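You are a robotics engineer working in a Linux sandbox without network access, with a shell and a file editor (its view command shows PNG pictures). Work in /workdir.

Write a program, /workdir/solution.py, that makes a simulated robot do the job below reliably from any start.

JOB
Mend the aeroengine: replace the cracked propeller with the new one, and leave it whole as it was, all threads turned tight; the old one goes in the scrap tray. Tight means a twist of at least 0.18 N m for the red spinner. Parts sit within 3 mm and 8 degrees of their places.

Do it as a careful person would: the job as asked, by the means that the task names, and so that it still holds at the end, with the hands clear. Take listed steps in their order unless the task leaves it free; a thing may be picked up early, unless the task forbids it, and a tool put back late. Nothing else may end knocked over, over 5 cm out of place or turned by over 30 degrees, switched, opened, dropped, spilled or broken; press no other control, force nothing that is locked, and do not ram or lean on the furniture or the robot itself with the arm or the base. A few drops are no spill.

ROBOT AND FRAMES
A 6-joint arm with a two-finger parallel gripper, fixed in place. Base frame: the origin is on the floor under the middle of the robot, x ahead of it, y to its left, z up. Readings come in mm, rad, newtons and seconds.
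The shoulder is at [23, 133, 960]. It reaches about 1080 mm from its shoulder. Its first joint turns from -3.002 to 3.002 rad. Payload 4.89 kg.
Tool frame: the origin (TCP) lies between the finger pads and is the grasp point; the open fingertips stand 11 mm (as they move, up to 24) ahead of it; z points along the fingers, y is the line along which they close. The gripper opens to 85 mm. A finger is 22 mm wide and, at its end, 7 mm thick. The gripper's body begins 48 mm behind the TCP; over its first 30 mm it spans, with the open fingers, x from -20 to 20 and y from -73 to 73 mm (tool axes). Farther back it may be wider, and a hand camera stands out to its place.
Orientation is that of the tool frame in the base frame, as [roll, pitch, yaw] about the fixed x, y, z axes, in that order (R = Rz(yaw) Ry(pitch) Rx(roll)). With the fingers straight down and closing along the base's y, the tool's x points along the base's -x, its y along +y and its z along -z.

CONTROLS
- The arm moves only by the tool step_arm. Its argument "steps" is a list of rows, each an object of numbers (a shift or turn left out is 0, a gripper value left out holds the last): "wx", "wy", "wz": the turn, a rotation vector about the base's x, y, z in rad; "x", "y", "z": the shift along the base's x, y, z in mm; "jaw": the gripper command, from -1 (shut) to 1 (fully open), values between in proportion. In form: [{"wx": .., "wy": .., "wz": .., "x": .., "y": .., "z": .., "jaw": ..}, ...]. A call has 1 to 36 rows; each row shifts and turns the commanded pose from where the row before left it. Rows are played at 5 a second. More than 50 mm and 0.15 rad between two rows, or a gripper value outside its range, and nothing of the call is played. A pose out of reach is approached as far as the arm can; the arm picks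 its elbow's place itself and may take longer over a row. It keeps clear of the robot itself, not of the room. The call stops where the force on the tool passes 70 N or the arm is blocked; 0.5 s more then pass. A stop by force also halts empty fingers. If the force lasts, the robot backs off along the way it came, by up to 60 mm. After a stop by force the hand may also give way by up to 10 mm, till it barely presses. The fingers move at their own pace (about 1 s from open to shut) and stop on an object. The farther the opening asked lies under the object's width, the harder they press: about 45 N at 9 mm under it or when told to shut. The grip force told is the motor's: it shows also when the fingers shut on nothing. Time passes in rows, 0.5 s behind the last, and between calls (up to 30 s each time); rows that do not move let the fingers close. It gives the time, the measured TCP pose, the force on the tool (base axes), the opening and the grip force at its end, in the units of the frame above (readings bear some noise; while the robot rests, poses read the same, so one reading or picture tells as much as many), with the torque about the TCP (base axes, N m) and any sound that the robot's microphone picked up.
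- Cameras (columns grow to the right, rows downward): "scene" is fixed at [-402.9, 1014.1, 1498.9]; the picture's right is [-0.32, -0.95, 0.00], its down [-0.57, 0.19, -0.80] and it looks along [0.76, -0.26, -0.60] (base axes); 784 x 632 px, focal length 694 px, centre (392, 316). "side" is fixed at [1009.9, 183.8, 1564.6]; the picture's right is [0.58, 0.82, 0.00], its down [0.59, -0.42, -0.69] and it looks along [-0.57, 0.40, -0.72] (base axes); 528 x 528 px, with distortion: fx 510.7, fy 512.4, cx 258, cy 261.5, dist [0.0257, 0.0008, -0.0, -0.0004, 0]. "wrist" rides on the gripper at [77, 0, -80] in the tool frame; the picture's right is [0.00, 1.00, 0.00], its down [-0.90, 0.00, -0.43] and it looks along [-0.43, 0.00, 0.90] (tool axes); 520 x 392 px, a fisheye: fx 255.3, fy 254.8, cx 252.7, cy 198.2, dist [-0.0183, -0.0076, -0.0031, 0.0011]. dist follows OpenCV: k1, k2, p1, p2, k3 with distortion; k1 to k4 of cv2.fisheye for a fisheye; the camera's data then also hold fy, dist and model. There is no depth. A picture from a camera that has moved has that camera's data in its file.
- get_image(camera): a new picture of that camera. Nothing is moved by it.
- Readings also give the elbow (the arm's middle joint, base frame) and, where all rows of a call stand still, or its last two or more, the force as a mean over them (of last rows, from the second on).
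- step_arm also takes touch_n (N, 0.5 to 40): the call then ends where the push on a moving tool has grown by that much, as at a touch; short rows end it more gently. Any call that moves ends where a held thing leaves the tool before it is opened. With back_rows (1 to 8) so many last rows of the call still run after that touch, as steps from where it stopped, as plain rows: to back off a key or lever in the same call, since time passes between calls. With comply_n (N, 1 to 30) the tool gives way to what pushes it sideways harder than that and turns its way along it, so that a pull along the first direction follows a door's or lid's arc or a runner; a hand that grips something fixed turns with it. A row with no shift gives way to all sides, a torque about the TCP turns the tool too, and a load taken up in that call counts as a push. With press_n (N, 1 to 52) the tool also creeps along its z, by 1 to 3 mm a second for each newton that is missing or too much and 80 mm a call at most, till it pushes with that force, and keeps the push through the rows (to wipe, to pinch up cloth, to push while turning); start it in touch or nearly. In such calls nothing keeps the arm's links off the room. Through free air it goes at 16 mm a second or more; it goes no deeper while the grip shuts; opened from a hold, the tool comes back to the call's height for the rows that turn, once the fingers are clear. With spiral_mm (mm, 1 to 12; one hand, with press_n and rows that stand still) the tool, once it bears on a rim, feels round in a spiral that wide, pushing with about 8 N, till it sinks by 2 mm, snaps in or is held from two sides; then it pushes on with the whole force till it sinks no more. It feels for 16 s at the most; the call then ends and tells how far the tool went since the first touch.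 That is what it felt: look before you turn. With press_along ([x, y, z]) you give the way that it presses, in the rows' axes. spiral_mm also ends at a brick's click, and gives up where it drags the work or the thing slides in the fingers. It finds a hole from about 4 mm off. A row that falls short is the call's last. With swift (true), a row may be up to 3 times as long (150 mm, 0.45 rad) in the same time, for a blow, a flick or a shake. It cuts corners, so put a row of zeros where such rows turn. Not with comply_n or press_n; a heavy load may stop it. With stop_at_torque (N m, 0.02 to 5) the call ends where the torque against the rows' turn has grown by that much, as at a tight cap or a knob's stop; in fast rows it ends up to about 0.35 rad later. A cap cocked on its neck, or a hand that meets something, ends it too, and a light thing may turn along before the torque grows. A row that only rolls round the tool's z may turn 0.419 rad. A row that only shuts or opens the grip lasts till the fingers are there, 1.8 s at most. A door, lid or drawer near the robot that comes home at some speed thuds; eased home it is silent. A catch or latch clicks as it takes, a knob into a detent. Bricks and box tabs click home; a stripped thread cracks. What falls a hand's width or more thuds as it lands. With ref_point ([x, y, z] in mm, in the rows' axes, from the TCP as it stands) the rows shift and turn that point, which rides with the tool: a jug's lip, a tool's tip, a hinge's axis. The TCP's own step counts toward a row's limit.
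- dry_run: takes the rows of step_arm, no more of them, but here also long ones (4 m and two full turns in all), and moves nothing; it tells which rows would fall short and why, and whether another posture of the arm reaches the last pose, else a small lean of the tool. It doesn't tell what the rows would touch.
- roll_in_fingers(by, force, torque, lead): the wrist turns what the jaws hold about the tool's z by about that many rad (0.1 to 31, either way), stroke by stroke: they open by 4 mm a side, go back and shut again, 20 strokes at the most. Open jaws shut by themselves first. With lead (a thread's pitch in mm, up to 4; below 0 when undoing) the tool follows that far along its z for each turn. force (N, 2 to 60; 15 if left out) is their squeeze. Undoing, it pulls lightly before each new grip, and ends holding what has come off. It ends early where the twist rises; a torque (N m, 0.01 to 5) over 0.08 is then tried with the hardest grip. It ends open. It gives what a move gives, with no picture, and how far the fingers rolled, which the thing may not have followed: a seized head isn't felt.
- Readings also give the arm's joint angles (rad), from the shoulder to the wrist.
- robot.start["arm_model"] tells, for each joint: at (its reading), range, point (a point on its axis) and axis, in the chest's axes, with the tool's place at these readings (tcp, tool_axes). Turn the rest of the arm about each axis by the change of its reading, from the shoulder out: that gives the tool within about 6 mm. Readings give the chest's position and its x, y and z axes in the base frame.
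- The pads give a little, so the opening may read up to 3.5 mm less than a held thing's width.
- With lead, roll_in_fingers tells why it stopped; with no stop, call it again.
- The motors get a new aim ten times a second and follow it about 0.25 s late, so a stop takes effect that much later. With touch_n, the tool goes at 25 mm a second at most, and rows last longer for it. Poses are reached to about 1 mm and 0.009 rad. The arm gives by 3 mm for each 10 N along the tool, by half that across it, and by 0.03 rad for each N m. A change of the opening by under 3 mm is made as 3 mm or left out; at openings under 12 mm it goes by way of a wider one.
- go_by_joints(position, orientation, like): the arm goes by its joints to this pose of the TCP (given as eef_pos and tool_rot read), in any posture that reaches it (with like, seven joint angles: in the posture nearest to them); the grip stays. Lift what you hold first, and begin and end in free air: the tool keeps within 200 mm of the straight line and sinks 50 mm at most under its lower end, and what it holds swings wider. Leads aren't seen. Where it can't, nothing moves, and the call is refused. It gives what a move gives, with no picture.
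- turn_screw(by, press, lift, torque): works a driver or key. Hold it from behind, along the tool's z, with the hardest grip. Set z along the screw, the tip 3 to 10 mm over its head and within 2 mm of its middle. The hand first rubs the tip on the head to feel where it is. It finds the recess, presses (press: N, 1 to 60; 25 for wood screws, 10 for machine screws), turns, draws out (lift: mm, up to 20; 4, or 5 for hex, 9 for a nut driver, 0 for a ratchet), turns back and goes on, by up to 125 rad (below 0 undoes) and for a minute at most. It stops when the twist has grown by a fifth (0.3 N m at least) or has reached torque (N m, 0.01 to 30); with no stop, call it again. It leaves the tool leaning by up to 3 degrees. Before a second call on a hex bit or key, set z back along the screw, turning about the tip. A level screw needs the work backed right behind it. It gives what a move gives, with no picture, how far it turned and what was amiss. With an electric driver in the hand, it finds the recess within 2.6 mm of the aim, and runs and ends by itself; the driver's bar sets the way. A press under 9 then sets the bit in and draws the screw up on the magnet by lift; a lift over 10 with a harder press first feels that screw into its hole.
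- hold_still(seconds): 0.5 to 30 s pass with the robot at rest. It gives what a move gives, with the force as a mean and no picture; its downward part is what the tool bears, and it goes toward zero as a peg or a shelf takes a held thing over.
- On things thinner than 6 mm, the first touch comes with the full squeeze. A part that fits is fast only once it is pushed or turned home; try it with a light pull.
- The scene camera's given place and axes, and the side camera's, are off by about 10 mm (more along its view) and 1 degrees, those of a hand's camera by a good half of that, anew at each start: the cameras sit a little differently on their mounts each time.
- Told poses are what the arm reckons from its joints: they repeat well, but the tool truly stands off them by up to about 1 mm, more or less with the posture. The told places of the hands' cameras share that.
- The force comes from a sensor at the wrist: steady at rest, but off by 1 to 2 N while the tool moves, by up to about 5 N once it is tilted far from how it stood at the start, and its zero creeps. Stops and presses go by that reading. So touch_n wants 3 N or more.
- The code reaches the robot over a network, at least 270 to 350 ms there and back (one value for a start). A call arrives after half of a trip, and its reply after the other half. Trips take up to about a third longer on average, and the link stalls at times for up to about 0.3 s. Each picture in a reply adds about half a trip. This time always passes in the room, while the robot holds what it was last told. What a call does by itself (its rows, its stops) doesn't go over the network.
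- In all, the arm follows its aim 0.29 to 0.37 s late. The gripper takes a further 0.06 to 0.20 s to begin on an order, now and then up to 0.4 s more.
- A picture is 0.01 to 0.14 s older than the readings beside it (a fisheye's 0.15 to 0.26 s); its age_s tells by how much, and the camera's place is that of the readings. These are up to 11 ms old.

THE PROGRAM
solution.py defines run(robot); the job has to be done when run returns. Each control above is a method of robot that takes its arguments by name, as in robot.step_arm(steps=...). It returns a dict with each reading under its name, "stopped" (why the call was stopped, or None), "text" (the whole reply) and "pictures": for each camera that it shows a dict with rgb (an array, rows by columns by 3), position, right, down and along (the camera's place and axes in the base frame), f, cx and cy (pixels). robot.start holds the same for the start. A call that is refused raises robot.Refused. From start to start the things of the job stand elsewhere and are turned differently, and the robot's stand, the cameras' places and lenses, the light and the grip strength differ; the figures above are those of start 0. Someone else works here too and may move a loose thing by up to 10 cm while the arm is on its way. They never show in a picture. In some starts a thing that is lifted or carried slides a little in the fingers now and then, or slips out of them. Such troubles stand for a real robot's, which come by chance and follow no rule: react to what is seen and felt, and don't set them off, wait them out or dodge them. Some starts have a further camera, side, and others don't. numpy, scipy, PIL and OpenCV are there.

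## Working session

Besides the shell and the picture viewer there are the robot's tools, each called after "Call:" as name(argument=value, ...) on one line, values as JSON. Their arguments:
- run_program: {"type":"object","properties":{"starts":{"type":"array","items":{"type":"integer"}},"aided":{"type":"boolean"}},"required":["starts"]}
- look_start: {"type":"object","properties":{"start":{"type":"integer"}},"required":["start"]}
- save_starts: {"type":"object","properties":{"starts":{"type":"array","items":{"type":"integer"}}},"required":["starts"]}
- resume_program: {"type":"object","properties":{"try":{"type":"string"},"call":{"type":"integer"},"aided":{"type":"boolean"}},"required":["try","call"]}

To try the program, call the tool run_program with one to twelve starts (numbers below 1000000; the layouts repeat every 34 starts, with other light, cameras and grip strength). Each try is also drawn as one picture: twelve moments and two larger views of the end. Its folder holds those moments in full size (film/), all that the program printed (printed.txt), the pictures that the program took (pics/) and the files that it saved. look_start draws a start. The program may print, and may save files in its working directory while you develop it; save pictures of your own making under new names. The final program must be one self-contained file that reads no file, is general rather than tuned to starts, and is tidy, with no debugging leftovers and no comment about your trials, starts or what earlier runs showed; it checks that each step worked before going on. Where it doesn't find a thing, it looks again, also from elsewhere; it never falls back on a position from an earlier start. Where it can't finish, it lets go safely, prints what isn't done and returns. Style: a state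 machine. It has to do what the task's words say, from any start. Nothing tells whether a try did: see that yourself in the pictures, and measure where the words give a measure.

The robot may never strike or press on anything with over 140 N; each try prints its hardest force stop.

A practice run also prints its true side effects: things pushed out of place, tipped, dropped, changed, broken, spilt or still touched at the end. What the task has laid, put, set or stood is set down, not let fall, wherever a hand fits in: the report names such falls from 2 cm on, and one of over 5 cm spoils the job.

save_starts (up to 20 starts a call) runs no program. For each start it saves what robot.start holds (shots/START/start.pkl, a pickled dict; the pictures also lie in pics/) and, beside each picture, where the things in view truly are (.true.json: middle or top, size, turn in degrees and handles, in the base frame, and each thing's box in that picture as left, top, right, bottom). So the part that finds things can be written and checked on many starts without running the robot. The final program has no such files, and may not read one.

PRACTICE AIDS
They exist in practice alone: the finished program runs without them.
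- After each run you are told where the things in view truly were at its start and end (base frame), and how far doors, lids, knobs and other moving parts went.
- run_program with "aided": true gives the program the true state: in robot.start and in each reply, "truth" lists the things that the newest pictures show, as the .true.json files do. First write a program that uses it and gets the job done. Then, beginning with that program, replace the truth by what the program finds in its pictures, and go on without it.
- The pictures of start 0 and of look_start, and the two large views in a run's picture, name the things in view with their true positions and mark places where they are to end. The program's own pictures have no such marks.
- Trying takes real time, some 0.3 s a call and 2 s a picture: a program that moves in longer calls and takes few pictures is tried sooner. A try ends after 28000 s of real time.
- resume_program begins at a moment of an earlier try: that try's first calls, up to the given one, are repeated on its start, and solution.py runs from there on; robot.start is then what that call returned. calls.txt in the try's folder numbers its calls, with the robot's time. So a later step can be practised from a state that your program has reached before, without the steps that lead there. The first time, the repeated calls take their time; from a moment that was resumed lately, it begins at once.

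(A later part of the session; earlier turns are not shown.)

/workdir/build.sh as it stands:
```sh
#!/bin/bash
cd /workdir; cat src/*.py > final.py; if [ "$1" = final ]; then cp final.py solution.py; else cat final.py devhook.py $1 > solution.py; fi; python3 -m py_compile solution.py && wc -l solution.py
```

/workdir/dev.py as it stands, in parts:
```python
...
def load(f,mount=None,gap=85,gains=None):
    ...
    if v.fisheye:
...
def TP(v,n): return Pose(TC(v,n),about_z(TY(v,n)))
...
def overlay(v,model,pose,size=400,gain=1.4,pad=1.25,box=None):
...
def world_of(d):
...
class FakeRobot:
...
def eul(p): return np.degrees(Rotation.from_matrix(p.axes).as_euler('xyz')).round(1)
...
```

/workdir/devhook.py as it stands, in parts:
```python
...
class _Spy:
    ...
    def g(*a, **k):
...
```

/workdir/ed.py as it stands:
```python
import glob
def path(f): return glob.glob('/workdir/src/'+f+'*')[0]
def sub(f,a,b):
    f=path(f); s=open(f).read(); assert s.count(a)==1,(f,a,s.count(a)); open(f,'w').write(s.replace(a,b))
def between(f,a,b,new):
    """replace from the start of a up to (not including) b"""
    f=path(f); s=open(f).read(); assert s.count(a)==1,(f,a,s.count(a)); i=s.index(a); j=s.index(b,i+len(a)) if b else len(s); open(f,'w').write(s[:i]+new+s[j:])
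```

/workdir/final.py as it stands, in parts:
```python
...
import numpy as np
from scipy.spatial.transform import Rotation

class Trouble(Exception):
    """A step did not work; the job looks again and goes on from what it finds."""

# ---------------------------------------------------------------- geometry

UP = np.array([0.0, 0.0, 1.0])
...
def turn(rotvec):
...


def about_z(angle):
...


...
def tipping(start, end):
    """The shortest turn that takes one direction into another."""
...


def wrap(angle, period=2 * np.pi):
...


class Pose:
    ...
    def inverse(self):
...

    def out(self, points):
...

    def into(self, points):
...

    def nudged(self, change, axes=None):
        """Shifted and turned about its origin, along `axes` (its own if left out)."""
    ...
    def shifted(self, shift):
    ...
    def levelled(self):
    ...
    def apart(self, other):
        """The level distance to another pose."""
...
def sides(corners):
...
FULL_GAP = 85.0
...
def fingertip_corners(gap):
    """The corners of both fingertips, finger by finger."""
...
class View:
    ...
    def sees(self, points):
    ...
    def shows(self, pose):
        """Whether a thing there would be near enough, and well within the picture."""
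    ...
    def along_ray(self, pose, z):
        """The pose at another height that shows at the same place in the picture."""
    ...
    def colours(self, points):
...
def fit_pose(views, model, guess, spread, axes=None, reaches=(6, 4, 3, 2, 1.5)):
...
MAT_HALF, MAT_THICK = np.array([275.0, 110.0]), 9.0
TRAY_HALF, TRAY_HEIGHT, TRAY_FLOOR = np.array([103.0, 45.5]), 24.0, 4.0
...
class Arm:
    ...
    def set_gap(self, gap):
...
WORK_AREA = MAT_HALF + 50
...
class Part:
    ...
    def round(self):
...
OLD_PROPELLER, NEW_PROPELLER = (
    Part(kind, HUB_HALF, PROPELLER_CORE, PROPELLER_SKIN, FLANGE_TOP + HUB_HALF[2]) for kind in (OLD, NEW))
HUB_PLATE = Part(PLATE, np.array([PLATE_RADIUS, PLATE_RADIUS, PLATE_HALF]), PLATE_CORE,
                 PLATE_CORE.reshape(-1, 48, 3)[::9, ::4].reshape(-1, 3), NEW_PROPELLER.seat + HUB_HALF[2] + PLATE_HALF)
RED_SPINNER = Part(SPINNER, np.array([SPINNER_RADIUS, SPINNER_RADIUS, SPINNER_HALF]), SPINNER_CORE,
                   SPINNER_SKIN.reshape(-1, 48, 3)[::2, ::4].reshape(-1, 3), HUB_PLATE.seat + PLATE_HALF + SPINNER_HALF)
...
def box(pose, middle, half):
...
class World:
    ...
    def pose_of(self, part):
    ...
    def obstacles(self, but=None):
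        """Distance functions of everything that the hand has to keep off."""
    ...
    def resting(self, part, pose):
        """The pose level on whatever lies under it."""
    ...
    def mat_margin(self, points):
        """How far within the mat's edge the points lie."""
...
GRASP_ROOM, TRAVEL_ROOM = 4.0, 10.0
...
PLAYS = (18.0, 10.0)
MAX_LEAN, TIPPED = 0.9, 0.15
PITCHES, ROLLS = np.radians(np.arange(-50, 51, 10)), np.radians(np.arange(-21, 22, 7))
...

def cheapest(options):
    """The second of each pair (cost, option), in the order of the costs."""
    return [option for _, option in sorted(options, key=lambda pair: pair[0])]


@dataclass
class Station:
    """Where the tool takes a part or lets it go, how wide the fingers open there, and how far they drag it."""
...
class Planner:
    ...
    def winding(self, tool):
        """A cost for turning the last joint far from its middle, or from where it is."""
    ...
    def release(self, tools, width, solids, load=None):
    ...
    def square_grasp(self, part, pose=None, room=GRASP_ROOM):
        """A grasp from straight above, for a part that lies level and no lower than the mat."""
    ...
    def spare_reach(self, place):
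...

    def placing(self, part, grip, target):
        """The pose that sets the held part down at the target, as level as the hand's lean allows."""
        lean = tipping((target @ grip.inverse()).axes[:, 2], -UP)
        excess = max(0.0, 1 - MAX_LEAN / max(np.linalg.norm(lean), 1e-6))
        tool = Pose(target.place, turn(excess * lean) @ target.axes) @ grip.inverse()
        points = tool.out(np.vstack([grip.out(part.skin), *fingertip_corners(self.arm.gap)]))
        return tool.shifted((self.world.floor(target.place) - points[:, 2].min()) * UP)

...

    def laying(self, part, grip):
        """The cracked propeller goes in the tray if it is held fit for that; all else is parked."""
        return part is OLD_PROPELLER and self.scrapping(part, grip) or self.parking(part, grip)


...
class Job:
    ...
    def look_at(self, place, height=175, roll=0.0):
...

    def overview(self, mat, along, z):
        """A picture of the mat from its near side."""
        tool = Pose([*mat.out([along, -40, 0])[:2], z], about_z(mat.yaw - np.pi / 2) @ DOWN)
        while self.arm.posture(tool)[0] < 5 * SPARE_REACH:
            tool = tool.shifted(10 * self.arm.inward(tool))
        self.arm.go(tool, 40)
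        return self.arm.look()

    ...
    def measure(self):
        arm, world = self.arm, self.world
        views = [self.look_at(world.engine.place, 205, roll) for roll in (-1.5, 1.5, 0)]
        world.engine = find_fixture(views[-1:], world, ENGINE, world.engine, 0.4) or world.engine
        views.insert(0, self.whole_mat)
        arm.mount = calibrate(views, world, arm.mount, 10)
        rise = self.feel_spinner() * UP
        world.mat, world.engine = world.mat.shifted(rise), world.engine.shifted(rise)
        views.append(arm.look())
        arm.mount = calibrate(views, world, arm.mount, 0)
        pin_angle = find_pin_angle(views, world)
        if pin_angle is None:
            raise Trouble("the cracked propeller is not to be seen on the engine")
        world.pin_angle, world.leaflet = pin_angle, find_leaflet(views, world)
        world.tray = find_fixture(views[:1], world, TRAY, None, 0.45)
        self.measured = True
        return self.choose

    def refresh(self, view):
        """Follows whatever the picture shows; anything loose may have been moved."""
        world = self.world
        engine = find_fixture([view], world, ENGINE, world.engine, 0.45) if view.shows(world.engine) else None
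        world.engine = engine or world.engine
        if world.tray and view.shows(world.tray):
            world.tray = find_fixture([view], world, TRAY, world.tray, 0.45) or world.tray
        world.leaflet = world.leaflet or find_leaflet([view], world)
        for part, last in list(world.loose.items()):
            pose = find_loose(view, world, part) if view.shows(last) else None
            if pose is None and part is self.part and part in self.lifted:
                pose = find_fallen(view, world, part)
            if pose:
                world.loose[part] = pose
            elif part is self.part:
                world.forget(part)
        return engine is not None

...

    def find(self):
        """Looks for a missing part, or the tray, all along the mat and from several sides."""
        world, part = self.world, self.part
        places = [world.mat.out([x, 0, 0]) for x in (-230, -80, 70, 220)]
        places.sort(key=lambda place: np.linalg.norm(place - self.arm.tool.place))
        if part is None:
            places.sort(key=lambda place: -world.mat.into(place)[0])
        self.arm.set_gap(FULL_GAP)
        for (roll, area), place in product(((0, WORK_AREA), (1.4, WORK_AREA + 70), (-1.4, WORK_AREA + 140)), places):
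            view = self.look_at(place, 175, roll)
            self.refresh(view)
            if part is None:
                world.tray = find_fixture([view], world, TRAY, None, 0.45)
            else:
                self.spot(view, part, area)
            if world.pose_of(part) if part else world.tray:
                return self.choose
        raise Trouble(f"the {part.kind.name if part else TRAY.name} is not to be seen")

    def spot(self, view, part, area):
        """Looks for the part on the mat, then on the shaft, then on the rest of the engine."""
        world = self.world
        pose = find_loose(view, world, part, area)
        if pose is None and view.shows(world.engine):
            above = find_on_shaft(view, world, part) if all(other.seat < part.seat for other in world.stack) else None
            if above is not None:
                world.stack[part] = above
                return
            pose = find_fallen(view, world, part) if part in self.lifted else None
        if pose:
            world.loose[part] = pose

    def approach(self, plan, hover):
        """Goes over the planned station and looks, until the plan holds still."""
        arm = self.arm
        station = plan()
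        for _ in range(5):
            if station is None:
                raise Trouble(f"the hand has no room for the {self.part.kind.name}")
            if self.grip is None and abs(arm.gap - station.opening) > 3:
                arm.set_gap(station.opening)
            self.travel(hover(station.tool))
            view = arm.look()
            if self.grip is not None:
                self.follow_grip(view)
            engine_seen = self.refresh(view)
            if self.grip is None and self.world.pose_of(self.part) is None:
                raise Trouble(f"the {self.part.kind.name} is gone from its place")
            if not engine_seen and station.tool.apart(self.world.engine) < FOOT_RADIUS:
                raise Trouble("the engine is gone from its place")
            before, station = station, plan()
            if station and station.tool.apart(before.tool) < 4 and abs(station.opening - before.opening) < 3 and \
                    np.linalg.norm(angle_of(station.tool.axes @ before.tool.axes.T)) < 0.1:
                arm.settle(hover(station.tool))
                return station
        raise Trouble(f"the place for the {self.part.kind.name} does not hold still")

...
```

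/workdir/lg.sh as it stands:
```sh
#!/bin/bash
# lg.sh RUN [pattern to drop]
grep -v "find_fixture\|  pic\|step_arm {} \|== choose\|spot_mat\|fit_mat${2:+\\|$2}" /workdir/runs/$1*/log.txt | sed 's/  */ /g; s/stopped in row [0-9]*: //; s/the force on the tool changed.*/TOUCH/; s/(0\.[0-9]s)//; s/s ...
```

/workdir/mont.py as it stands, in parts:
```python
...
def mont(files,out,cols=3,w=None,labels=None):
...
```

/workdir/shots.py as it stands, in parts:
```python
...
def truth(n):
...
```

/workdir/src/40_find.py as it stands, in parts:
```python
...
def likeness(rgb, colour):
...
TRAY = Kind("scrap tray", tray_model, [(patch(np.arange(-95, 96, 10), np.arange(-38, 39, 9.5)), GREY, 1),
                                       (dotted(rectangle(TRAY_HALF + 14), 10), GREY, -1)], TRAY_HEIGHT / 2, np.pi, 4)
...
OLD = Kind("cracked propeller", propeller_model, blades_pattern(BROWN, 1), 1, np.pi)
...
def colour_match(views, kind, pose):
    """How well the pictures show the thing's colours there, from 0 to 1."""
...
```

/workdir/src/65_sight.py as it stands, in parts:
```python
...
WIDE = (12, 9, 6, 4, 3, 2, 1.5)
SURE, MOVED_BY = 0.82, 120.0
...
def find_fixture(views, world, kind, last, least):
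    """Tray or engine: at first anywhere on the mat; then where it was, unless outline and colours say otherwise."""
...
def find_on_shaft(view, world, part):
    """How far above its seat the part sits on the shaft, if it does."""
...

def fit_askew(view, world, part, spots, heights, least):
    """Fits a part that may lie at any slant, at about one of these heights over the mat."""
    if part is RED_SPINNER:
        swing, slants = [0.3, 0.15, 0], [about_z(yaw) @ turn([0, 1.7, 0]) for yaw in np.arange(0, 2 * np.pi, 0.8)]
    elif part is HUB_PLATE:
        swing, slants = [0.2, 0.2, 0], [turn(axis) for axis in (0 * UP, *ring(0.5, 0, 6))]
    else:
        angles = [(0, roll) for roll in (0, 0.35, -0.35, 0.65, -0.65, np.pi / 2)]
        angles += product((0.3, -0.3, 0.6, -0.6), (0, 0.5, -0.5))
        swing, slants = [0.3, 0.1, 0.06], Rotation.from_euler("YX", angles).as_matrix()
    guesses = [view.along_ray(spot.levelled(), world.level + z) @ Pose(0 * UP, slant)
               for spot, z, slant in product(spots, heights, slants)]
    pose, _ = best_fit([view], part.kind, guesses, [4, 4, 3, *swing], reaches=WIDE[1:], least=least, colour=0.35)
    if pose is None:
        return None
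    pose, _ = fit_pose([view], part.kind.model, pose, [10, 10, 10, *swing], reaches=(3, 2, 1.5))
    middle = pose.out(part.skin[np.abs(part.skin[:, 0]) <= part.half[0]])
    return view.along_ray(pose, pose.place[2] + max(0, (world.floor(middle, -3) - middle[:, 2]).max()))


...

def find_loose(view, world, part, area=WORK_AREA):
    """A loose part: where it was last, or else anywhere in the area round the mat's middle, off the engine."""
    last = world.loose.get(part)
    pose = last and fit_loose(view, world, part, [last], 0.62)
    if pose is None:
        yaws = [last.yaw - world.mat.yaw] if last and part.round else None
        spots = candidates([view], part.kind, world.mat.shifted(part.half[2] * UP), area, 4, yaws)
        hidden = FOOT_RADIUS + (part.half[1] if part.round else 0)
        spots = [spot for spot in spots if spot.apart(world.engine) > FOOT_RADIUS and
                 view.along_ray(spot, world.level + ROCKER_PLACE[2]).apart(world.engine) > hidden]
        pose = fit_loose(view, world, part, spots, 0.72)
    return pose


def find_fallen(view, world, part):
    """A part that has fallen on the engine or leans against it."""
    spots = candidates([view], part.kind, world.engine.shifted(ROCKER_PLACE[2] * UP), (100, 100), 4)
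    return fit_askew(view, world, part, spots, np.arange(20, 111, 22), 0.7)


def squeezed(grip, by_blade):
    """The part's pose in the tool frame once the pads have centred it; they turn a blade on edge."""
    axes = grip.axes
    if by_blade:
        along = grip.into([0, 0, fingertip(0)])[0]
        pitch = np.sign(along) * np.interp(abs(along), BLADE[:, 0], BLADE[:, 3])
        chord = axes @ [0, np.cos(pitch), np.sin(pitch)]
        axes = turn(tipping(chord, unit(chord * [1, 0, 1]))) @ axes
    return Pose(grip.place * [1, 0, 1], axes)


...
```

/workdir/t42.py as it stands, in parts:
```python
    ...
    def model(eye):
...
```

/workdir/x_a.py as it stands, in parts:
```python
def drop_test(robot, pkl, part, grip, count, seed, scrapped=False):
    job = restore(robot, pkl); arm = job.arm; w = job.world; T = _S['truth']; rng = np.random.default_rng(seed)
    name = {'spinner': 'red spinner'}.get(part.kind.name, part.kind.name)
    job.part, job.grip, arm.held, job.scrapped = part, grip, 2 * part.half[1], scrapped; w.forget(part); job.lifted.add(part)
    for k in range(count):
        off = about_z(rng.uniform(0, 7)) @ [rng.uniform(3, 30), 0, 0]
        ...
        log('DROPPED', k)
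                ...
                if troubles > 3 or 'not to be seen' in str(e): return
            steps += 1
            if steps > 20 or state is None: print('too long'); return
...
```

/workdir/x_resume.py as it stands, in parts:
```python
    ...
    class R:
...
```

```bash
cd /workdir && ./lg.sh 034_start111 'spinner\|hub plate\|new prop' | head -20; cat > t53.py <<'EOF'
from dev import *
run=sys.argv[1]; part={'old':OLD_PROPELLER,'new':NEW_PROPELLER,'plate':HUB_PLATE,'spinner':RED_SPINNER}[sys.argv[2]]; ims=[];lab=[]
name={'spinner': 'red spinner'}.get(part.kind.name, part.kind.name)
for n in map(int,sys.argv[3:]):
    v=load(f'runs/{run}/{n:03d}.pkl'); w=world_of(v.d); t=time.time(); p=find_fallen(v,w,part); tr=v.truth[name]
    print(n,tr['centre'],tr['yaw'],tr['tilt'],p and (p.place.round(1),eul(p)),round(time.time()-t,1))
    ims.append(overlay(v,part.kind.model if p else (lambda e:part.kind.model(e)[:1]),p or TP(v,name),400,1.8,box=110 if not part.round else 50)); lab.append(str(n))
mont(ims,'v/a.png',min(4,len(ims)),400,lab)
EOF
python3 t53.py 034_start111 old 0 2 6 10
```

```text
 309 #7 TRUTH cracked propeller [526. 622. 848.] -126.0 74
 309 #7 DROPPED 0
 309 #7 == recover
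 316 #12 == find
 322 #16 find_loose cracked propeller [325. 160.] -> None q0.29 q0.28 q0.30 q0.27 q0.25 q0.24 q0.30 q0.33 
 322 #16 find_on_shaft cracked propeller -> None q0.29 q0.27 q0.30 q0.25 q0.21 q0.27 q0.26 q0.27 
 322 #16 find_fallen cracked propeller -> None q0.34 q0.33 q0.34 q0.36 q0.38 q0.31 q0.34 q0.33 (5.3s)
 331 #18 find_loose cracked propeller [325. 160.] -> None q0.31 q0.34 q0.33 q0.38 q0.41 q0.53 q0.55 q0.37 
 331 #18 find_on_shaft cracked propeller -> None q0.37 q0.29 q0.32 q0.23 q0.30 q0.36 q0.35 q0.30 
 331 #18 find_fallen cracked propeller -> None q0.47 q0.42 q0.46 q0.47 q0.45 q0.56 q0.39 q0.38 (5.0s)
 341 #20 find_loose cracked propeller [325. 160.] -> None 
 341 #20 find_on_shaft cracked propeller -> None q0.40 q0.34 q0.34 q0.33 q0.27 q0.36 q0.34 q0.29 
 341 #20 find_fallen cracked propeller -> None q0.36 q0.36 q0.39 q0.34 q0.35 q0.45 q0.39 q0.38 (5.0s)
 352 #22 find_loose cracked propeller [325. 160.] -> None q0.40 q0.40 q0.42 q0.38 q0.36 q0.40 q0.40 q0.37 
 357 #24 find_loose cracked propeller [395. 230.] -> None q0.32 q0.45 q0.46 q0.39 q0.37 q0.40 q0.33 q0.43 (1.0s)
 357 #24 find_on_shaft cracked propeller -> None q0.28 q0.34 q0.32 q0.34 q0.35 q0.33 q0.33 q0.29 
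 357 #24 find_fallen cracked propeller -> None q0.37 q0.45 q0.42 q0.46 q0.36 q0.34 q0.38 q0.43 (5.2s)
 367 #26 find_loose cracked propeller [395. 230.] -> None q0.31 q0.28 q0.35 q0.32 q0.39 q0.33 q0.27 q0.38 (1.7s)
 367 #26 find_on_shaft cracked propeller -> None q0.36 q0.36 q0.35 q0.31 q0.30 q0.27 q0.39 q0.37 
 367 #26 find_fallen cracked propeller -> None q0.33 q0.30 q0.28 q0.33 q0.31 q0.35 q0.36 q0.33 (5.3s)
0 [526.0, 622.0, 848.0] -126.0 74 None 5.5
2 [526.0, 622.0, 848.0] -126.0 74 None 5.2
6 [526.0, 622.0, 848.0] -126.0 74 None 5.8
10 [526.0, 622.0, 848.0] -126.0 74 None 6.0
```

View /workdir/v/a.png

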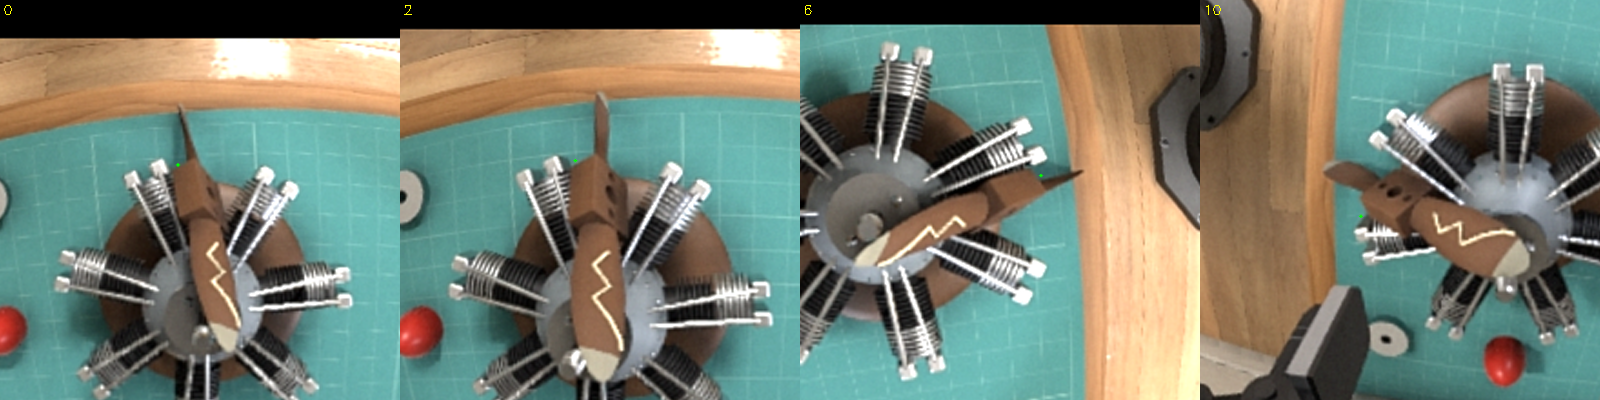

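```bash
cd /workdir && for r in 020_start43 020_start50 020_start54 023_start62 025_start76 029_start89 030_start90; do echo "-- $r"; grep -B4 -A16 "slipped" runs/$r/log.txt | grep "held thing\|!!\|TRUTH\|find_on_shaft\|   grasp\|  grasp" | sed 's/  */ /g; s/F \[[^]]*\] Mz [-0-9.]*//' | cut -c1-130 | head -6; done
```

```text
-- 020_start43
 275 #78 grasp cracked propeller -> S(P[564.2 661.6 903. ][-180. 0. -101.8] o44) (0.0s)
 290 #85 step_arm {'touch_n': 7} [564. 661.2 958.2] gap 0.0 13.8  stopped in row 13: the held thing left the tool; the commanded p
 290 #85 !! grasp the part slipped out of the fingers
-- 020_start50
 312 #102 grasp new propeller -> S(P[478.1 808.8 814.7][180. 0. -83.] o44) (0.0s)
 324 #108 step_arm {'touch_n': 7} [478.6 809.1 859.7] gap 0.0 14.4  stopped in row 10: the held thing left the tool; the commanded
 324 #108 !! grasp the part slipped out of the fingers
 333 #114 TRUTH new propeller [421. 803. 796.] 117.0 180
-- 020_start54
 408 #148 step_arm {} [583.9 653. 940.1] gap 0.0 20.3  stopped in row 8: the held thing left the tool; the commanded pose is 
 408 #148 !! mount the part slipped out of the fingers
 419 #154 TRUTH hub plate [539. 672. 793.] -60.0 0
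-- 023_start62
 325 #103 grasp hub plate -> S(P[431.5 696.6 916. ][ 180. 0. -120.5] o52) (0.0s)
 338 #110 step_arm {'touch_n': 7} [431.1 696.7 956.9] gap 0.0 19.8  stopped in row 10: the held thing left the tool; the commanded
 338 #110 !! grasp the part slipped out of the fingers
 354 #120 find_on_shaft hub plate -> 0.94 q0.84 (0.0s)
 359 #124 grasp hub plate -> S(P[431.9 696.7 916.9][-180. 0. -120.5] o52) (0.0s)
 371 #131 step_arm {'touch_n': 7} [431.8 697. 942.6] gap 0.0 16.8  stopped in row 6: the held thing left the tool; the commanded p
-- 025_start76
 57 #28 grasp new propeller -> S(P[316.7 810.5 816.5][-180. -10. -136.3] o44) (0.3s)
 71 #35 step_arm {'touch_n': 7} [323.8 817.1 869.9] gap 0.0 13.8  stopped in row 12: the held thing left the tool; the commanded p
 71 #35 !! grasp the part slipped out of the fingers
 82 #41 TRUTH new propeller [316. 818. 796.] -168.0 0
 87 #45 grasp spinner -> S(P[509.7 693.6 926.7][-180. 0. -136.9] o48) (0.0s)
-- 029_start89
 276 #80 grasp cracked propeller -> S(P[468.1 607.3 901.9][180. 0. -87.7] o44) (0.0s)
 291 #87 step_arm {'touch_n': 7} [468.1 607.2 956.6] gap 0.0 23.5  stopped in row 13: the held thing left the tool; the commanded 
 291 #87 !! grasp the part slipped out of the fingers
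-- 030_start90
 335 #103 grasp cracked propeller -> S(P[664.2 630.9 902.7][180. 0. -56.6] o44) (0.0s)
 349 #110 step_arm {'touch_n': 7} [664.2 631. 955.4] gap 0.0 30.2  stopped in row 11: the held thing left the tool; the commanded 
 349 #110 !! grasp the part slipped out of the fingers
```

```bash
cd /workdir && cat > /tmp/e.py <<'EOF'
import sys; sys.path.insert(0,'/workdir')
from ed import *
between('65','def fit_askew(','def find_loose','''def fit_askew(views, world, part, spots, least):
    """Fits a part that may lie at any slant."""
    if part is RED_SPINNER:
        swing, slants = [0.3, 0.15, 0], [(yaw, 1.7, 0) for yaw in np.arange(0, 2 * np.pi, 0.8)]
    elif part is HUB_PLATE:
        swing, slants = [0.2, 0.2, 0], list(product(range(6), (0.5, 1.1), [0]))
    else:
        swing, slants = [0.3, 0.1, 0.06], [(0, 0, roll) for roll in (0.35, -0.35, 0.7, -0.7, 1.15, -1.15, np.pi / 2)]
        slants += product([0], (0.3, -0.3), (0, 0.5, -0.5))
    guesses = spots + [spot @ Pose(0 * UP, axes)
                       for spot in spots for axes in Rotation.from_euler("ZYX", slants).as_matrix()]
    pose, _ = best_fit(views, part.kind, guesses, [4, 4, 3, *swing], reaches=WIDE[1:], least=least, colour=0.35)
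    if pose is None:
        return None
    pose, _ = fit_pose(views, part.kind.model, pose, [10, 10, 10, *swing], reaches=(3, 2, 1.5))
    middle = pose.out(part.skin[np.abs(part.skin[:, 0]) <= part.half[0]])
    return views[0].along_ray(pose, pose.place[2] + max(0, (world.floor(middle, -3) - middle[:, 2]).max()))


def fit_loose(view, world, part, spots, least):
    """Fits a part that lies about: level, or else askew."""
    flat = [view.along_ray(spot.levelled(), world.level + floor + part.half[2])
            for spot in spots for floor in (0, -MAT_THICK, TRAY_FLOOR)]
    flat = [pose for pose in flat if abs(world.resting(part, pose).place[2] - pose.place[2]) < 1]
    spread = [4, 4, 0, 0, 0, 0 if part.round else 0.06]
    pose, quality = best_fit([view], part.kind, flat, spread, least=least, colour=0.35)
    if pose and quality > SURE:
        return pose
    return fit_askew([view], world, part, spots, quality + (0.08 if pose else 0)) or pose


''')
between('65','def find_fallen(','def squeezed','''def find_fallen(views, world, part):
    """A part that has fallen on the engine: sought where pictures from several sides agree on its colour."""
    points = world.engine.place + np.moveaxis(np.mgrid[-140:141:4, -140:141:4, 0:140:4], 0, -1)
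    colour = part.kind.pattern[0][1]
    solid = np.mean([likeness(view.colours(points), colour) * view.sees(points) for view in views], 0)
    solid = gaussian_filter(solid, part.half[1] / 12) - gaussian_filter(solid, part.half[1] / 3)
    slants = [(0, 0)] if part.round else list(product(np.arange(0, np.pi, 0.13), np.arange(-1.2, 1.21, 0.15)))
    options = []
    for axes in Rotation.from_euler("ZY", slants).as_matrix():
        line = np.outer([0] if part.round else np.arange(-64, 65, 8), axes[:, 0])
        score = sum(np.roll(solid, shift, (0, 1, 2)) for shift in np.round(line / 4).astype(int))
        for _ in range(8 if part.round else 1):
            place = points[np.unravel_index(score.argmax(), score.shape)]
            options.append((-score.max(), Pose(place, axes)))
            score[np.linalg.norm(points - place, axis=-1) < 12] = 0
    return fit_askew(views, world, part, cheapest(options)[:8], 0.6)


''')
sub('00','from scipy.spatial','from scipy.ndimage import gaussian_filter\nfrom scipy.spatial')
sub('70','''def cheapest(options):
    """The second of each pair (cost, option), in the order of the costs."""
    return [option for _, option in sorted(options, key=lambda pair: pair[0])]


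''','')
sub('00','''# ---------------------------------------------------------------- geometry
''','''def cheapest(options):
    """The second of each pair (cost, option), in the order of the costs."""
    return [option for _, option in sorted(options, key=lambda pair: pair[0])]


# ---------------------------------------------------------------- geometry
''')
sub('80','''            if pose is None and part is self.part and part in self.lifted:
                pose = find_fallen(view, world, part)
''','')
between('80','    def find(self):','    def approach','''    def find(self):
        """Looks for a missing part, or the tray, all along the mat and from several sides."""
        world, part = self.world, self.part
        places = [world.mat.out([x, 0, 0]) for x in (-230, -80, 70, 220)]
        places.sort(key=lambda place: np.linalg.norm(place - self.arm.tool.place) if part else -world.mat.into(place)[0])
        self.arm.set_gap(FULL_GAP)
        for roll, area in ((0, WORK_AREA), (1.4, WORK_AREA + 70), (-1.4, WORK_AREA + 140)):
            for place in places:
                if self.spot(self.look_at(place, 175, roll), area):
                    return self.choose
            pose = part in self.lifted and find_fallen(self.look_round(), world, part)
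            if pose:
                world.loose[part] = pose
                return self.choose
        raise Trouble(f"the {part.kind.name if part else TRAY.name} is not to be seen")

    def spot(self, view, area):
        """Tells whether the picture shows what is missing, lying about or on the shaft."""
        world, part = self.world, self.part
        self.refresh(view)
        if part is None:
            world.tray = find_fixture([view], world, TRAY, None, 0.45)
            return world.tray is not None
        pose = find_loose(view, world, part, area)
        if pose:
            world.loose[part] = pose
        elif view.shows(world.engine) and all(other.seat < part.seat for other in world.stack):
            above = find_on_shaft(view, world, part)
            if above is not None:
                world.stack[part] = above
        return world.pose_of(part) is not None

''')
sub('80','''        views = [self.look_at(world.engine.place, 205, roll) for roll in (-1.5, 1.5, 0)]
''','''        views = self.look_round()
''')
sub('80','''    def overview(self''','''    def look_round(self):
        """Pictures of the engine from three sides."""
        return [self.look_at(self.world.engine.place, 205, roll) for roll in (-1.5, 1.5, 0)]

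    def overview(self''')
EOF
python3 /tmp/e.py; cat > t53.py <<'EOF'
from dev import *
run=sys.argv[1]; part={'old':OLD_PROPELLER,'new':NEW_PROPELLER,'plate':HUB_PLATE,'spinner':RED_SPINNER}[sys.argv[2]]; ims=[];lab=[]
name={'spinner': 'red spinner'}.get(part.kind.name, part.kind.name)
vs=[load(f'runs/{run}/{int(n):03d}.pkl') for n in sys.argv[3:]]
_b=best_fit
def best_fit(views,kind,guesses,*a,**k):
    print([(g.place.round(),eul(g)) for g in guesses[:8]]); r=_b(views,kind,guesses,*a,**k); print('q',r[1]); return r
import dev; dev.best_fit=best_fit
w=world_of(vs[0].d); t=time.time(); p=find_fallen(vs,w,part); tr=vs[0].truth[name]
print(tr['centre'],tr['yaw'],tr['tilt'],p and (p.place.round(1),eul(p)),round(time.time()-t,1))
for v in vs: ims.append(overlay(v,part.kind.model if p else (lambda e:part.kind.model(e)[:1]),p or TP(v,name),400,1.8,box=110 if not part.round else 50)); lab.append('')
mont(ims,'v/a.png',min(4,len(ims)),400,lab)
EOF
python3 t53.py 034_start111 old 0 6 10
```

```text
[(array([529., 621., 849.]), array([  0. , -68.8,  59.6])), (array([529., 621., 841.]), array([ -0. , -68.8,  67. ])), (array([529., 621., 849.]), array([ -0. , -68.8,  52.1])), (array([529., 621., 841.]), array([ -0. , -68.8,  74.5])), (array([533., 625., 845.]), array([ -0. , -60.2,  52.1])), (array([533., 625., 849.]), array([ -0. , -60.2,  59.6])), (array([529., 621., 849.]), array([  0. , -68.8,  44.7])), (array([529., 625., 849.]), array([  0. , -68.8,  81.9]))]
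q 0.6
[526.0, 622.0, 848.0] -126.0 74 None 7.4
```

View /workdir/v/a.png

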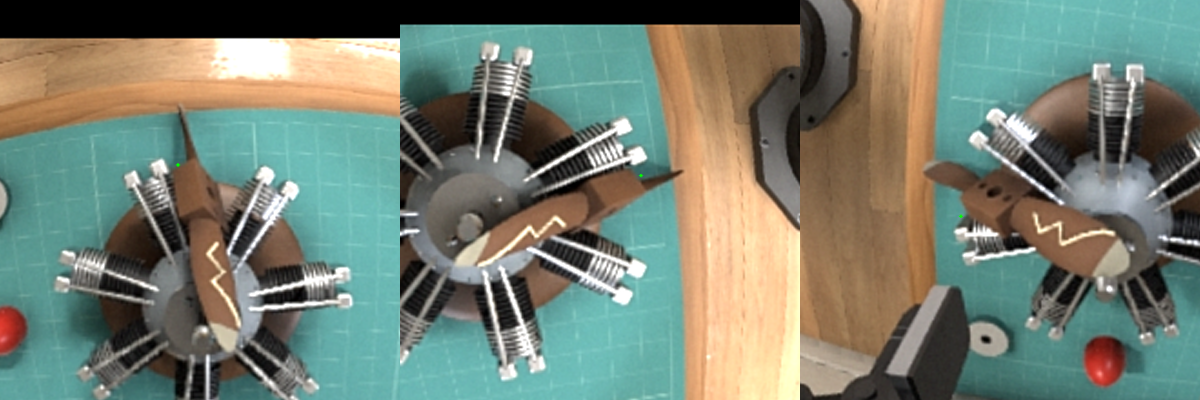

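```bash
cd /workdir && cat > t54.py <<'EOF'
from dev import *
vs=[load(f'runs/034_start111/{n:03d}.pkl') for n in (0,6,10)]; R=[]
for pitch in (-.6,-.8,-1.0,-1.2):
  for roll in np.arange(-1.5,1.6,.4):
    g=Pose([527,622,848],about_z(np.radians(54))@turn([0,pitch,0])@turn([roll,0,0]))
    p,q=fit_pose(vs,propeller_model,g,[4,4,3,.3,.1,.06],reaches=WIDE[1:]); R.append((q,pitch,round(roll,1),p,colour_match(vs,OLD,p)))
R.sort(key=lambda r:-r[0])
for r in R[:8]: print(round(r[0],2),r[1:3],r[3].place,eul(r[3]),round(r[4],2))
mont([overlay(v,propeller_model,R[0][3],400,1.8,box=110) for v in vs],'v/a.png',3,400,['']*3)
EOF
python3 t54.py
```

```text
0.78 (-0.8, np.float64(-0.7)) [526.36 621.96 848.92] [-69.5 -43.   54.4] 0.57
0.77 (-0.6, np.float64(-1.1)) [526.36 621.95 848.9 ] [-69.6 -42.8  54.4] 0.57
0.77 (-0.8, np.float64(-1.1)) [526.36 621.97 848.93] [-69.7 -43.   54.4] 0.57
0.77 (-0.6, np.float64(-1.5)) [526.35 621.94 848.89] [-69.9 -42.8  54.4] 0.57
0.77 (-0.6, np.float64(-0.7)) [526.34 621.98 848.93] [-69.4 -42.9  54.4] 0.57
0.76 (-0.8, np.float64(-1.5)) [526.37 621.96 848.91] [-69.8 -42.9  54.4] 0.57
0.5 (-1.0, np.float64(-1.5)) [526.05 620.82 850.68] [-72.4 -50.   54.2] 0.57
0.47 (-1.0, np.float64(-1.1)) [525.32 620.53 852.48] [-68.1 -55.3  53.4] 0.61
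```

View /workdir/v/a.png

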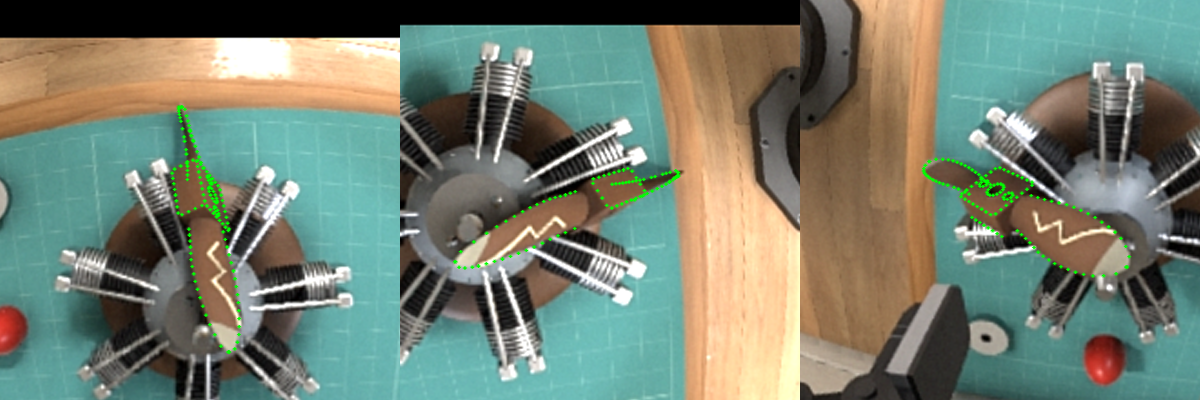

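```bash
cd /workdir && cat > /tmp/e.py <<'EOF'
import sys; sys.path.insert(0,'/workdir')
from ed import *
between('65','    slants = [(0, 0)] if part.round','def squeezed','''
    def line(yaw, pitch):
        axes = about_z(yaw) @ turn([0, pitch, 0])
        shifts = np.round(np.outer(np.arange(-16, 17, 2), axes[:, 0])).astype(int)
        score = sum(np.roll(solid, shift, (0, 1, 2)) for shift in shifts)
        return -score.max(), Pose(points[np.unravel_index(score.argmax(), score.shape)], axes)

    if part.round:
        peaks = solid == maximum_filter(solid, 5)
        options = zip(-solid[peaks], map(Pose, points[peaks]))
    else:
        options = [min((line(yaw, pitch) for yaw in np.arange(0, np.pi, 0.13)), key=lambda option: option[0])
                   for pitch in np.arange(-1, 1.1, 0.2)]
    return fit_askew(views, world, part, cheapest(options)[:8], 0.6)


''')
sub('00','import gaussian_filter','import gaussian_filter, maximum_filter')
EOF
python3 /tmp/e.py; python3 t53.py 034_start111 old 0 6 10 | tail -2; python3 t50.py 033_start111 old 1 3;  python3 t50.py 032_start107 old 25 27 28; ./build.sh "x_resume.py x_a.py"
```

```text
q 0.6691037979956144
[526.0, 622.0, 848.0] -126.0 74 (array([526.3, 621.9, 848.9]), array([-69.7, -42.8,  54.3])) 5.2
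1 [480.0, 576.0, 794.0] -141.0 163 (array([480.6, 575.1, 793.3]), array([  1.9, -12.8,  38.8])) 0.5
3 [480.0, 576.0, 794.0] -141.0 163 (array([480.3, 575.8, 795.1]), array([  1.9, -17.5,  38.9])) 0.2
25 [484.0, 547.0, 802.0] -92.0 90 (array([484.6, 544.7, 803.2]), array([-88.8,   2.6,  89. ])) 1.0
27 [484.0, 547.0, 802.0] -92.0 90 (array([484.7, 548.3, 803.4]), array([92.1, -2.8, 86.3])) 1.0
28 [484.0, 547.0, 802.0] -92.0 90 (array([485. , 550.6, 802.9]), array([89.1,  1.6, 87.9])) 0.2
1774 solution.py
```

Call:
resume_program(try="034_start111", call=83, aided=true)

```text
start 111: the program ran to its end; ended at 415 s after 51 calls; force stops 0; side effects: re prop old is still touched; picture: runs/035_start111/film.png
truly, at the start (base frame, mm): model aeroengine middle [566.0, 661.0, 850.0], turned -102.0 degrees; new propeller middle [406.0, 754.0, 796.0], turned 32.0 degrees; hub plate middle [564.0, 661.0, 895.0], turned -102.0 degrees; red spinner middle [564.0, 661.0, 918.0], turned -102.0 degrees; cracked propeller middle [564.0, 661.0, 884.0], turned -102.0 degrees; scrap tray top [750.0, 483.0, 793.0], turned -43.0 degrees
truly, at the end (base frame, mm): model aeroengine middle [566.0, 661.0, 850.0], turned -102.0 degrees; new propeller middle [406.0, 754.0, 796.0], turned 32.0 degrees; hub plate middle [615.0, 514.0, 793.0], turned -101.0 degrees; red spinner middle [677.0, 580.0, 807.0], turned 45.0 degrees; cracked propeller middle [621.0, 715.0, 989.0], turned -136.0 degrees; scrap tray top [750.0, 483.0, 793.0], turned -43.0 degrees; teal project board middle [590.0, 633.0, 784.0], turned -43.0 degrees; steel parts dish middle [707.0, 842.0, 801.0], turned -45.0 degrees; timer dial middle [608.0, 912.0, 828.0], turned to 0.0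 degrees (shut 0.0, open 355.0); kitchen timer middle [608.0, 912.0, 797.0], turned -45.0 degrees; pencil middle [795.0, 760.0, 784.0], turned 43.0 degrees; scrap tray middle [750.0, 483.0, 801.0], turned -43.0 degrees; right mouse button middle [594.0, 1040.0, 810.0], turned to -0.0 degrees (shut 0.0, open 2.0); black computer mouse middle [565.0, 1033.0, 801.0], turned -42.0 degrees; magnifying glass middle [919.0, 707.0, 789.0], turned 25.0 degrees; left mouse button middle [568.0, 1063.0, 810.0], turned to -0.0 degrees (shut 0.0, open 2.0)
truly, parts that move: timer dial turns from 0 (shut) to 355 (open) degrees: 0 at the start, 0 to 0 on the way, 0 at the end; right mouse button turns from 0 (shut) to 2 (open) degrees: -0 at the start, -0 to -0 on the way, -0 at the end; left mouse button turns from 0 (shut) to 2 (open) degrees: -0 at the start, -0 to -0 on the way, -0 at the end; scroll wheel turns from 0 (shut) to 360 (open) degrees: 0 at the start, 0 to 0 on the way, 0 at the end
0 off [-25.9 -12.2] lands [-30.3 -45.6  58.8] -126.0 74 pic 0 call 7 [the hand has no room for the cracked propeller] [the hand has no room for the cracked propeller] [the hand has no room for the cracked propeller] [the hand has no room for the cracked propeller]
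```

```bash
cd /workdir && ./lg.sh 035_start111 'spinner\|hub plate\|new prop\|find_on_shaft' | sed -n '8,34p'
```

```text
 336 #22 find_loose cracked propeller [325. 160.] -> None q0.39 q0.36 q0.37 q0.38 q0.38 q0.39 q0.29 q0.38 
 351 #28 find_fallen cracked propeller -> P[526.4 621.7 848.7][-69. -42.9 54.7] q0.39 q0.35 q0.33 q0.34 q0.35 q0.28 q0.30 q0.36 (5.1s)
 351 #28 == grasp
 351 #28 grasp cracked propeller -> S(P[497.4 578.3 815. ][180. 40. -125.3] o22) 
 351 #28 grasp cracked propeller -> S(P[497.4 578.3 815. ][180. 40. -125.3] o22) 
 364 #32 find_loose cracked propeller -> P[528.7 626.2 848. ][-70.7 -44.7 54.3] q0.27 q0.75 q0.75 q0.79 q0.40 q0.38 q0.39 q0.35 
 364 #32 grasp cracked propeller -> S(P[499.2 582.6 815. ][-180. 40. -125.7] o22) 
 369 #34 find_loose cracked propeller -> P[528. 624.9 848.3][-68.7 -44.6 54.1] q0.29 q0.74 q0.74 q0.75 q0.73 q0.33 q0.39 q0.43 
 369 #34 grasp cracked propeller -> S(P[498.5 581.7 815. ][-180. 40. -125.9] o22) 
 378 #37 {'touch_n': 6} [499. 581.6 815.1] gap 22.3 0.1  
 385 #40 {'touch_n': 7} [477.9 553.2 856.6] gap 4.3 36.0  
 385 #41 TRUTH cracked propeller [505. 593. 890.] -124.0 78
 385 #41 find_in_hand P[477.8 552.8 856.7][-179.7 40. -125.3] cracked propeller P[-61.2 0. 8.1][107.5 4.5 -179.8] -> None q0.14 q0.08 q0.34 q0.18 q0.07 q0.26 q0.16 q0.10 
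 385 #41 == set_down
 385 #41 scrapping cracked propeller P[-61.2 0. 8.1][107.5 4.5 -179.8] -> None 
 385 #41 parking cracked propeller P[-61.2 0. 8.1][107.5 4.5 -179.8] -> None (3.0s)
 385 #41 !! set_down the hand has no room for the cracked propeller
 385 #41 == recover
 395 #43 {'touch_n': 7} [457.6 524.5 898.8] gap 4.3 36.3  
 398 #45 TRUTH cracked propeller [622. 715. 988.] -137.0 72
 398 #45 == set_down
 398 #45 scrapping cracked propeller P[-61.2 0. 8.1][107.5 4.5 -179.8] -> None 
 398 #45 parking cracked propeller P[-61.2 0. 8.1][107.5 4.5 -179.8] -> None (3.1s)
 398 #45 !! set_down the hand has no room for the cracked propeller
 398 #45 == recover
 406 #48 == set_down
 406 #48 scrapping cracked propeller P[-61.2 0. 8.1][107.5 4.5 -179.8] -> None 
```

```bash
cd /workdir && cat > /tmp/e.py <<'EOF'
import sys; sys.path.insert(0,'/workdir')
from ed import *
sub('70','MAX_LEAN, TIPPED = 0.9, 0.15','LEANS, TIPPED = (0.9, 0.6, 0.3), 0.15')
between('70','    def placing(','    def laying','''    def placing(self, part, grip, target, most_lean):
        """The pose that sets the held part down at the target, as level as the hand's lean allows."""
        lean = tipping((target @ grip.inverse()).axes[:, 2], -UP)
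        excess = max(0.0, 1 - most_lean / max(np.linalg.norm(lean), 1e-6))
        tool = Pose(target.place, turn(excess * lean) @ target.axes) @ grip.inverse()
        points = tool.out(np.vstack([grip.out(part.skin), *fingertip_corners(self.arm.gap)]))
        return tool.shifted((self.world.floor(target.place) - points[:, 2].min()) * UP)

    def scrapping(self, part, grip):
        """The pose that lays the held propeller along the scrap tray."""
        options = []
        for y, roll, angle, lean in product((0, 7, -7, 13, -13), (0, 0.14, -0.14, 0.26, -0.26), part.turns, LEANS):
            target = self.world.tray.nudged([0, y, 0, roll, 0, 0]).nudged([0, 0, 0, 0, 0, angle])
            tool = self.placing(part, grip, target, lean)
            options.append((abs(y) / 100 + abs(roll) - lean + self.winding(tool), tool))
        return self.release(cheapest(options), self.arm.gap + 1, self.world.obstacles(), grip.out(part.skin))

    def free_places(self, part, held, solids):
        """Level poses of the part on the mat, the roomiest and handiest first."""
        world = self.world
        yaws = [held.yaw] if part.round else held.yaw + np.radians(np.arange(-90, 90, 15))
        options = []
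        for x, y in product(np.arange(-250, 251, 12.5), np.arange(-80, 81, 10)):
            place = Pose(world.mat.out([x, y, part.half[2]]))
            handy = self.spare_reach(place.place) - 0.06 * place.apart(self.arm.tool)
            handy += 10 * (place.apart(self.last_parking) < 1)
            for target in (Pose(place.place, about_z(yaw)) for yaw in yaws):
                outline = target.out(part.skin[::3] * [1, 1, 0])
                margin = world.mat_margin(outline).min()
                if margin > 8:
                    room = min(solid(np.vstack([outline, outline + 60 * UP])).min() for solid in solids)
                    cost = 4 * abs(wrap(target.yaw - held.yaw)) - handy - min(room, 70) - 0.6 * min(margin, 60)
                    options += [(cost, target)] if room > 12 else []
        return cheapest(options)

    def parking(self, part, grip):
        """The pose that sets the held part down on a free stretch of the mat, where it is easy to take again."""
        solids = self.world.obstacles() + [box(self.world.tray, 0, (*TRAY_HALF, TRAY_HEIGHT))]
        targets = self.free_places(part, self.arm.tool @ grip, solids)
        for lean, room, target in product(LEANS, (TRAVEL_ROOM, GRASP_ROOM), targets):
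            tools = [self.placing(part, grip, target.nudged([0, 0, 0, 0, 0, angle]), lean) for angle in part.turns]
            station = self.release(tools, max(self.arm.gap + 1, 2 * part.half[1]), solids)
            if station and self.square_grasp(part, target, room):
                self.last_parking = target
                return station
        return None

''')
sub('70','self.free_places(part, self.arm.tool @ grip, solids)','self.free_places(part, (self.arm.tool @ grip).levelled(), solids)')
EOF
python3 /tmp/e.py; cat > t55.py <<'EOF'
from dev import *
v=load('runs/035_start111/%03d.pkl'%(len(glob.glob('runs/035_start111/*.pkl'))-3)); w=world_of(v.d); arm=Arm(FakeRobot()); arm.tool=v.tool; arm.gap=4.3; pl=Planner(arm,w)
g=Pose([-61.2,0,8.1],Rotation.from_euler('xyz',np.radians([107.5,4.5,-179.8])).as_matrix())
for f in (pl.scrapping,pl.parking):
    t=time.time(); s=f(OLD_PROPELLER,g); print(s and (s.tool.place,eul(s.tool),s.opening,eul(s.tool@g)),time.time()-t)
print(len(pl.free_places(OLD_PROPELLER,(arm.tool@g).levelled(),w.obstacles()+[box(w.tray, 0, (*TRAY_HALF, TRAY_HEIGHT))])))
EOF
python3 t55.py
```

```text
(array([717.86, 429.93, 818.51]), array([ 145.6,   -0.7, -129.4]), 15.3, array([-38.1,  -2.9,  47.9])) 0.3171088695526123
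(array([406.26, 696.86, 814.51]), array([ 145.6,   -0.7, -151.9]), np.float64(44.0), array([-38.1,  -2.9,  25.4])) 4.142797946929932
38
```

```bash
cd /workdir && sed -i 's/            steps += 1$/            steps += 1; job.scrapped = scrapped/' x_a.py && ./build.sh "x_resume.py x_a.py"
```

```text
1779 solution.py
```

Call:
resume_program(try="032_start111", call=83, aided=true)

```text
start 111: the program ran to its end; ended at 572 s after 124 calls; force stops 0; side effects: re prop old is still touched; picture: runs/036_start111/film.png
truly, at the start (base frame, mm): model aeroengine middle [566.0, 661.0, 850.0], turned -102.0 degrees; new propeller middle [406.0, 754.0, 796.0], turned 32.0 degrees; hub plate middle [564.0, 661.0, 895.0], turned -102.0 degrees; red spinner middle [564.0, 661.0, 918.0], turned -102.0 degrees; cracked propeller middle [564.0, 661.0, 884.0], turned -102.0 degrees; scrap tray top [750.0, 483.0, 793.0], turned -43.0 degrees
truly, at the end (base frame, mm): model aeroengine middle [566.0, 661.0, 850.0], turned -102.0 degrees; new propeller middle [406.0, 754.0, 796.0], turned 32.0 degrees; hub plate middle [615.0, 514.0, 793.0], turned -101.0 degrees; red spinner middle [677.0, 580.0, 807.0], turned 45.0 degrees; cracked propeller middle [507.0, 594.0, 890.0], turned -125.0 degrees; scrap tray top [750.0, 483.0, 793.0], turned -43.0 degrees; teal project board middle [590.0, 633.0, 784.0], turned -43.0 degrees; scrap tray middle [750.0, 483.0, 801.0], turned -43.0 degrees; steel parts dish middle [707.0, 842.0, 801.0], turned -45.0 degrees; pencil middle [795.0, 760.0, 784.0], turned 43.0 degrees; kitchen timer middle [608.0, 912.0, 797.0], turned -45.0 degrees
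truly, parts that move: timer dial turns from 0 (shut) to 355 (open) degrees: 0 at the start, 0 to 0 on the way, 0 at the end; right mouse button turns from 0 (shut) to 2 (open) degrees: -0 at the start, -0 to -0 on the way, -0 at the end; left mouse button turns from 0 (shut) to 2 (open) degrees: -0 at the start, -0 to -0 on the way, -0 at the end; scroll wheel turns from 0 (shut) to 360 (open) degrees: 0 at the start, 0 to 0 on the way, 0 at the end
0 off [-25.9 -12.2] lands [-30.5 -44.7  58.8] -126.0 76 pic 0 call 7 [the cracked propeller is gone from its place] [the cracked propeller is gone from its place] [the cracked propeller is gone from its place] too long
```

```bash
cd /workdir && grep -v "spinner\|hub plate\|new prop\|find_on_shaft\|find_fixture\|step_arm {} \|== choose\|-> None" runs/036_start111/log.txt | sed 's/  */ /g' | cut -c1-150 | sed -n '8,44p'
```

```text
 326 #18 pic 3 P[656.8 597.3 963.6][-179.9 0. -144.1]
 331 #20 pic 4 P[424.9 788.8 965.1][ 179.8 -0.4 -123.7]
 337 #22 pic 5 P[769.2 491.5 963.2][-179.8 0.4 -154.1]
 341 #24 pic 6 P[580.6 647.6 994.6][-179.8 -0.4 137.5]
 347 #26 pic 7 P[552.6 674.4 994.6][179.7 0.4 -50.8]
 351 #28 pic 8 P[579. 675.5 995. ][ 179.8 -0.3 -136.5]
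 351 #28 find_fallen cracked propeller -> P[526.8 621.9 849.2][108.7 -43.3 55. ] q0.33 q0.32 q0.31 q0.32 q0.35 q0.34 q0.35 q0.37 (4.7s)
 351 #28 == grasp
 351 #28 grasp cracked propeller -> S(P[498.7 584.3 815.1][-180. 10. -125.] o22) (0.5s)
 351 #28 grasp cracked propeller -> S(P[498.7 584.3 815.1][-180. 10. -125.] o22) (0.5s)
 367 #34 pic 9 P[492.9 576. 869.6][-179.9 10.1 -124.8]
 367 #34 !! grasp the cracked propeller is gone from its place
 367 #34 == recover
 378 #38 step_arm {'touch_n': 7} [487. 567.9 923.6] gap 44.4 0.1 F [0.6, -0.4, -0.6] Mz -0.01 
 380 #40 pic 10 P[579.5 674.7 994.5][-179.9 -0. -136.9]
 380 #40 == find
 386 #44 pic 11 P[545. 702.2 964.7][ 179.8 -0.3 -133.7]
 390 #46 pic 12 P[657.9 597.3 964. ][-179.9 -0. -144. ]
 394 #48 pic 13 P[424.6 788.3 964.2][ 180. 0.1 -123.6]
 400 #50 pic 14 P[768.7 490.6 964.1][ 179.7 -0. -154.2]
 404 #52 pic 15 P[581.6 648.2 994.7][-179.9 0. 137.6]
 410 #54 pic 16 P[553. 675.5 994.9][-180. 0.2 -51.1]
 414 #56 pic 17 P[579.2 674.7 993.4][-179.9 0.1 -136.5]
 414 #56 find_fallen cracked propeller -> P[526.9 622.1 849.4][108.4 -43.3 55.1] q0.31 q0.38 q0.32 q0.31 q0.37 q0.33 q0.39 q0.32 (4.1s)
 414 #56 == grasp
 414 #56 grasp cracked propeller -> S(P[498.8 584.5 815.1][-180. 10. -124.9] o23) (0.4s)
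 414 #56 grasp cracked propeller -> S(P[498.8 584.5 815.1][-180. 10. -124.9] o23) (0.4s)
 429 #62 pic 18 P[492.7 575.8 869.6][ 179.9 10. -124.9]
 429 #62 !! grasp the cracked propeller is gone from its place
 429 #62 == recover
 439 #66 step_arm {'touch_n': 7} [487.8 568.8 923.2] gap 44.1 0.1 F [0.8, 0.4, -0.6] Mz -0.02 
 442 #68 pic 19 P[579.8 673.9 993.8][ 180. 0.4 -137. ]
 442 #68 == find
 447 #72 pic 20 P[545. 701.8 964.5][-179.9 0. -133.8]
 451 #74 pic 21 P[658.3 597.3 964.1][ 179.7 -0.2 -143.7]
 456 #76 pic 22 P[424.3 787.9 964.5][-179.7 -0.1 -123.9]
 461 #78 pic 23 P[769.3 492.3 964.2][ 179.9 0.3 -153.8]
```

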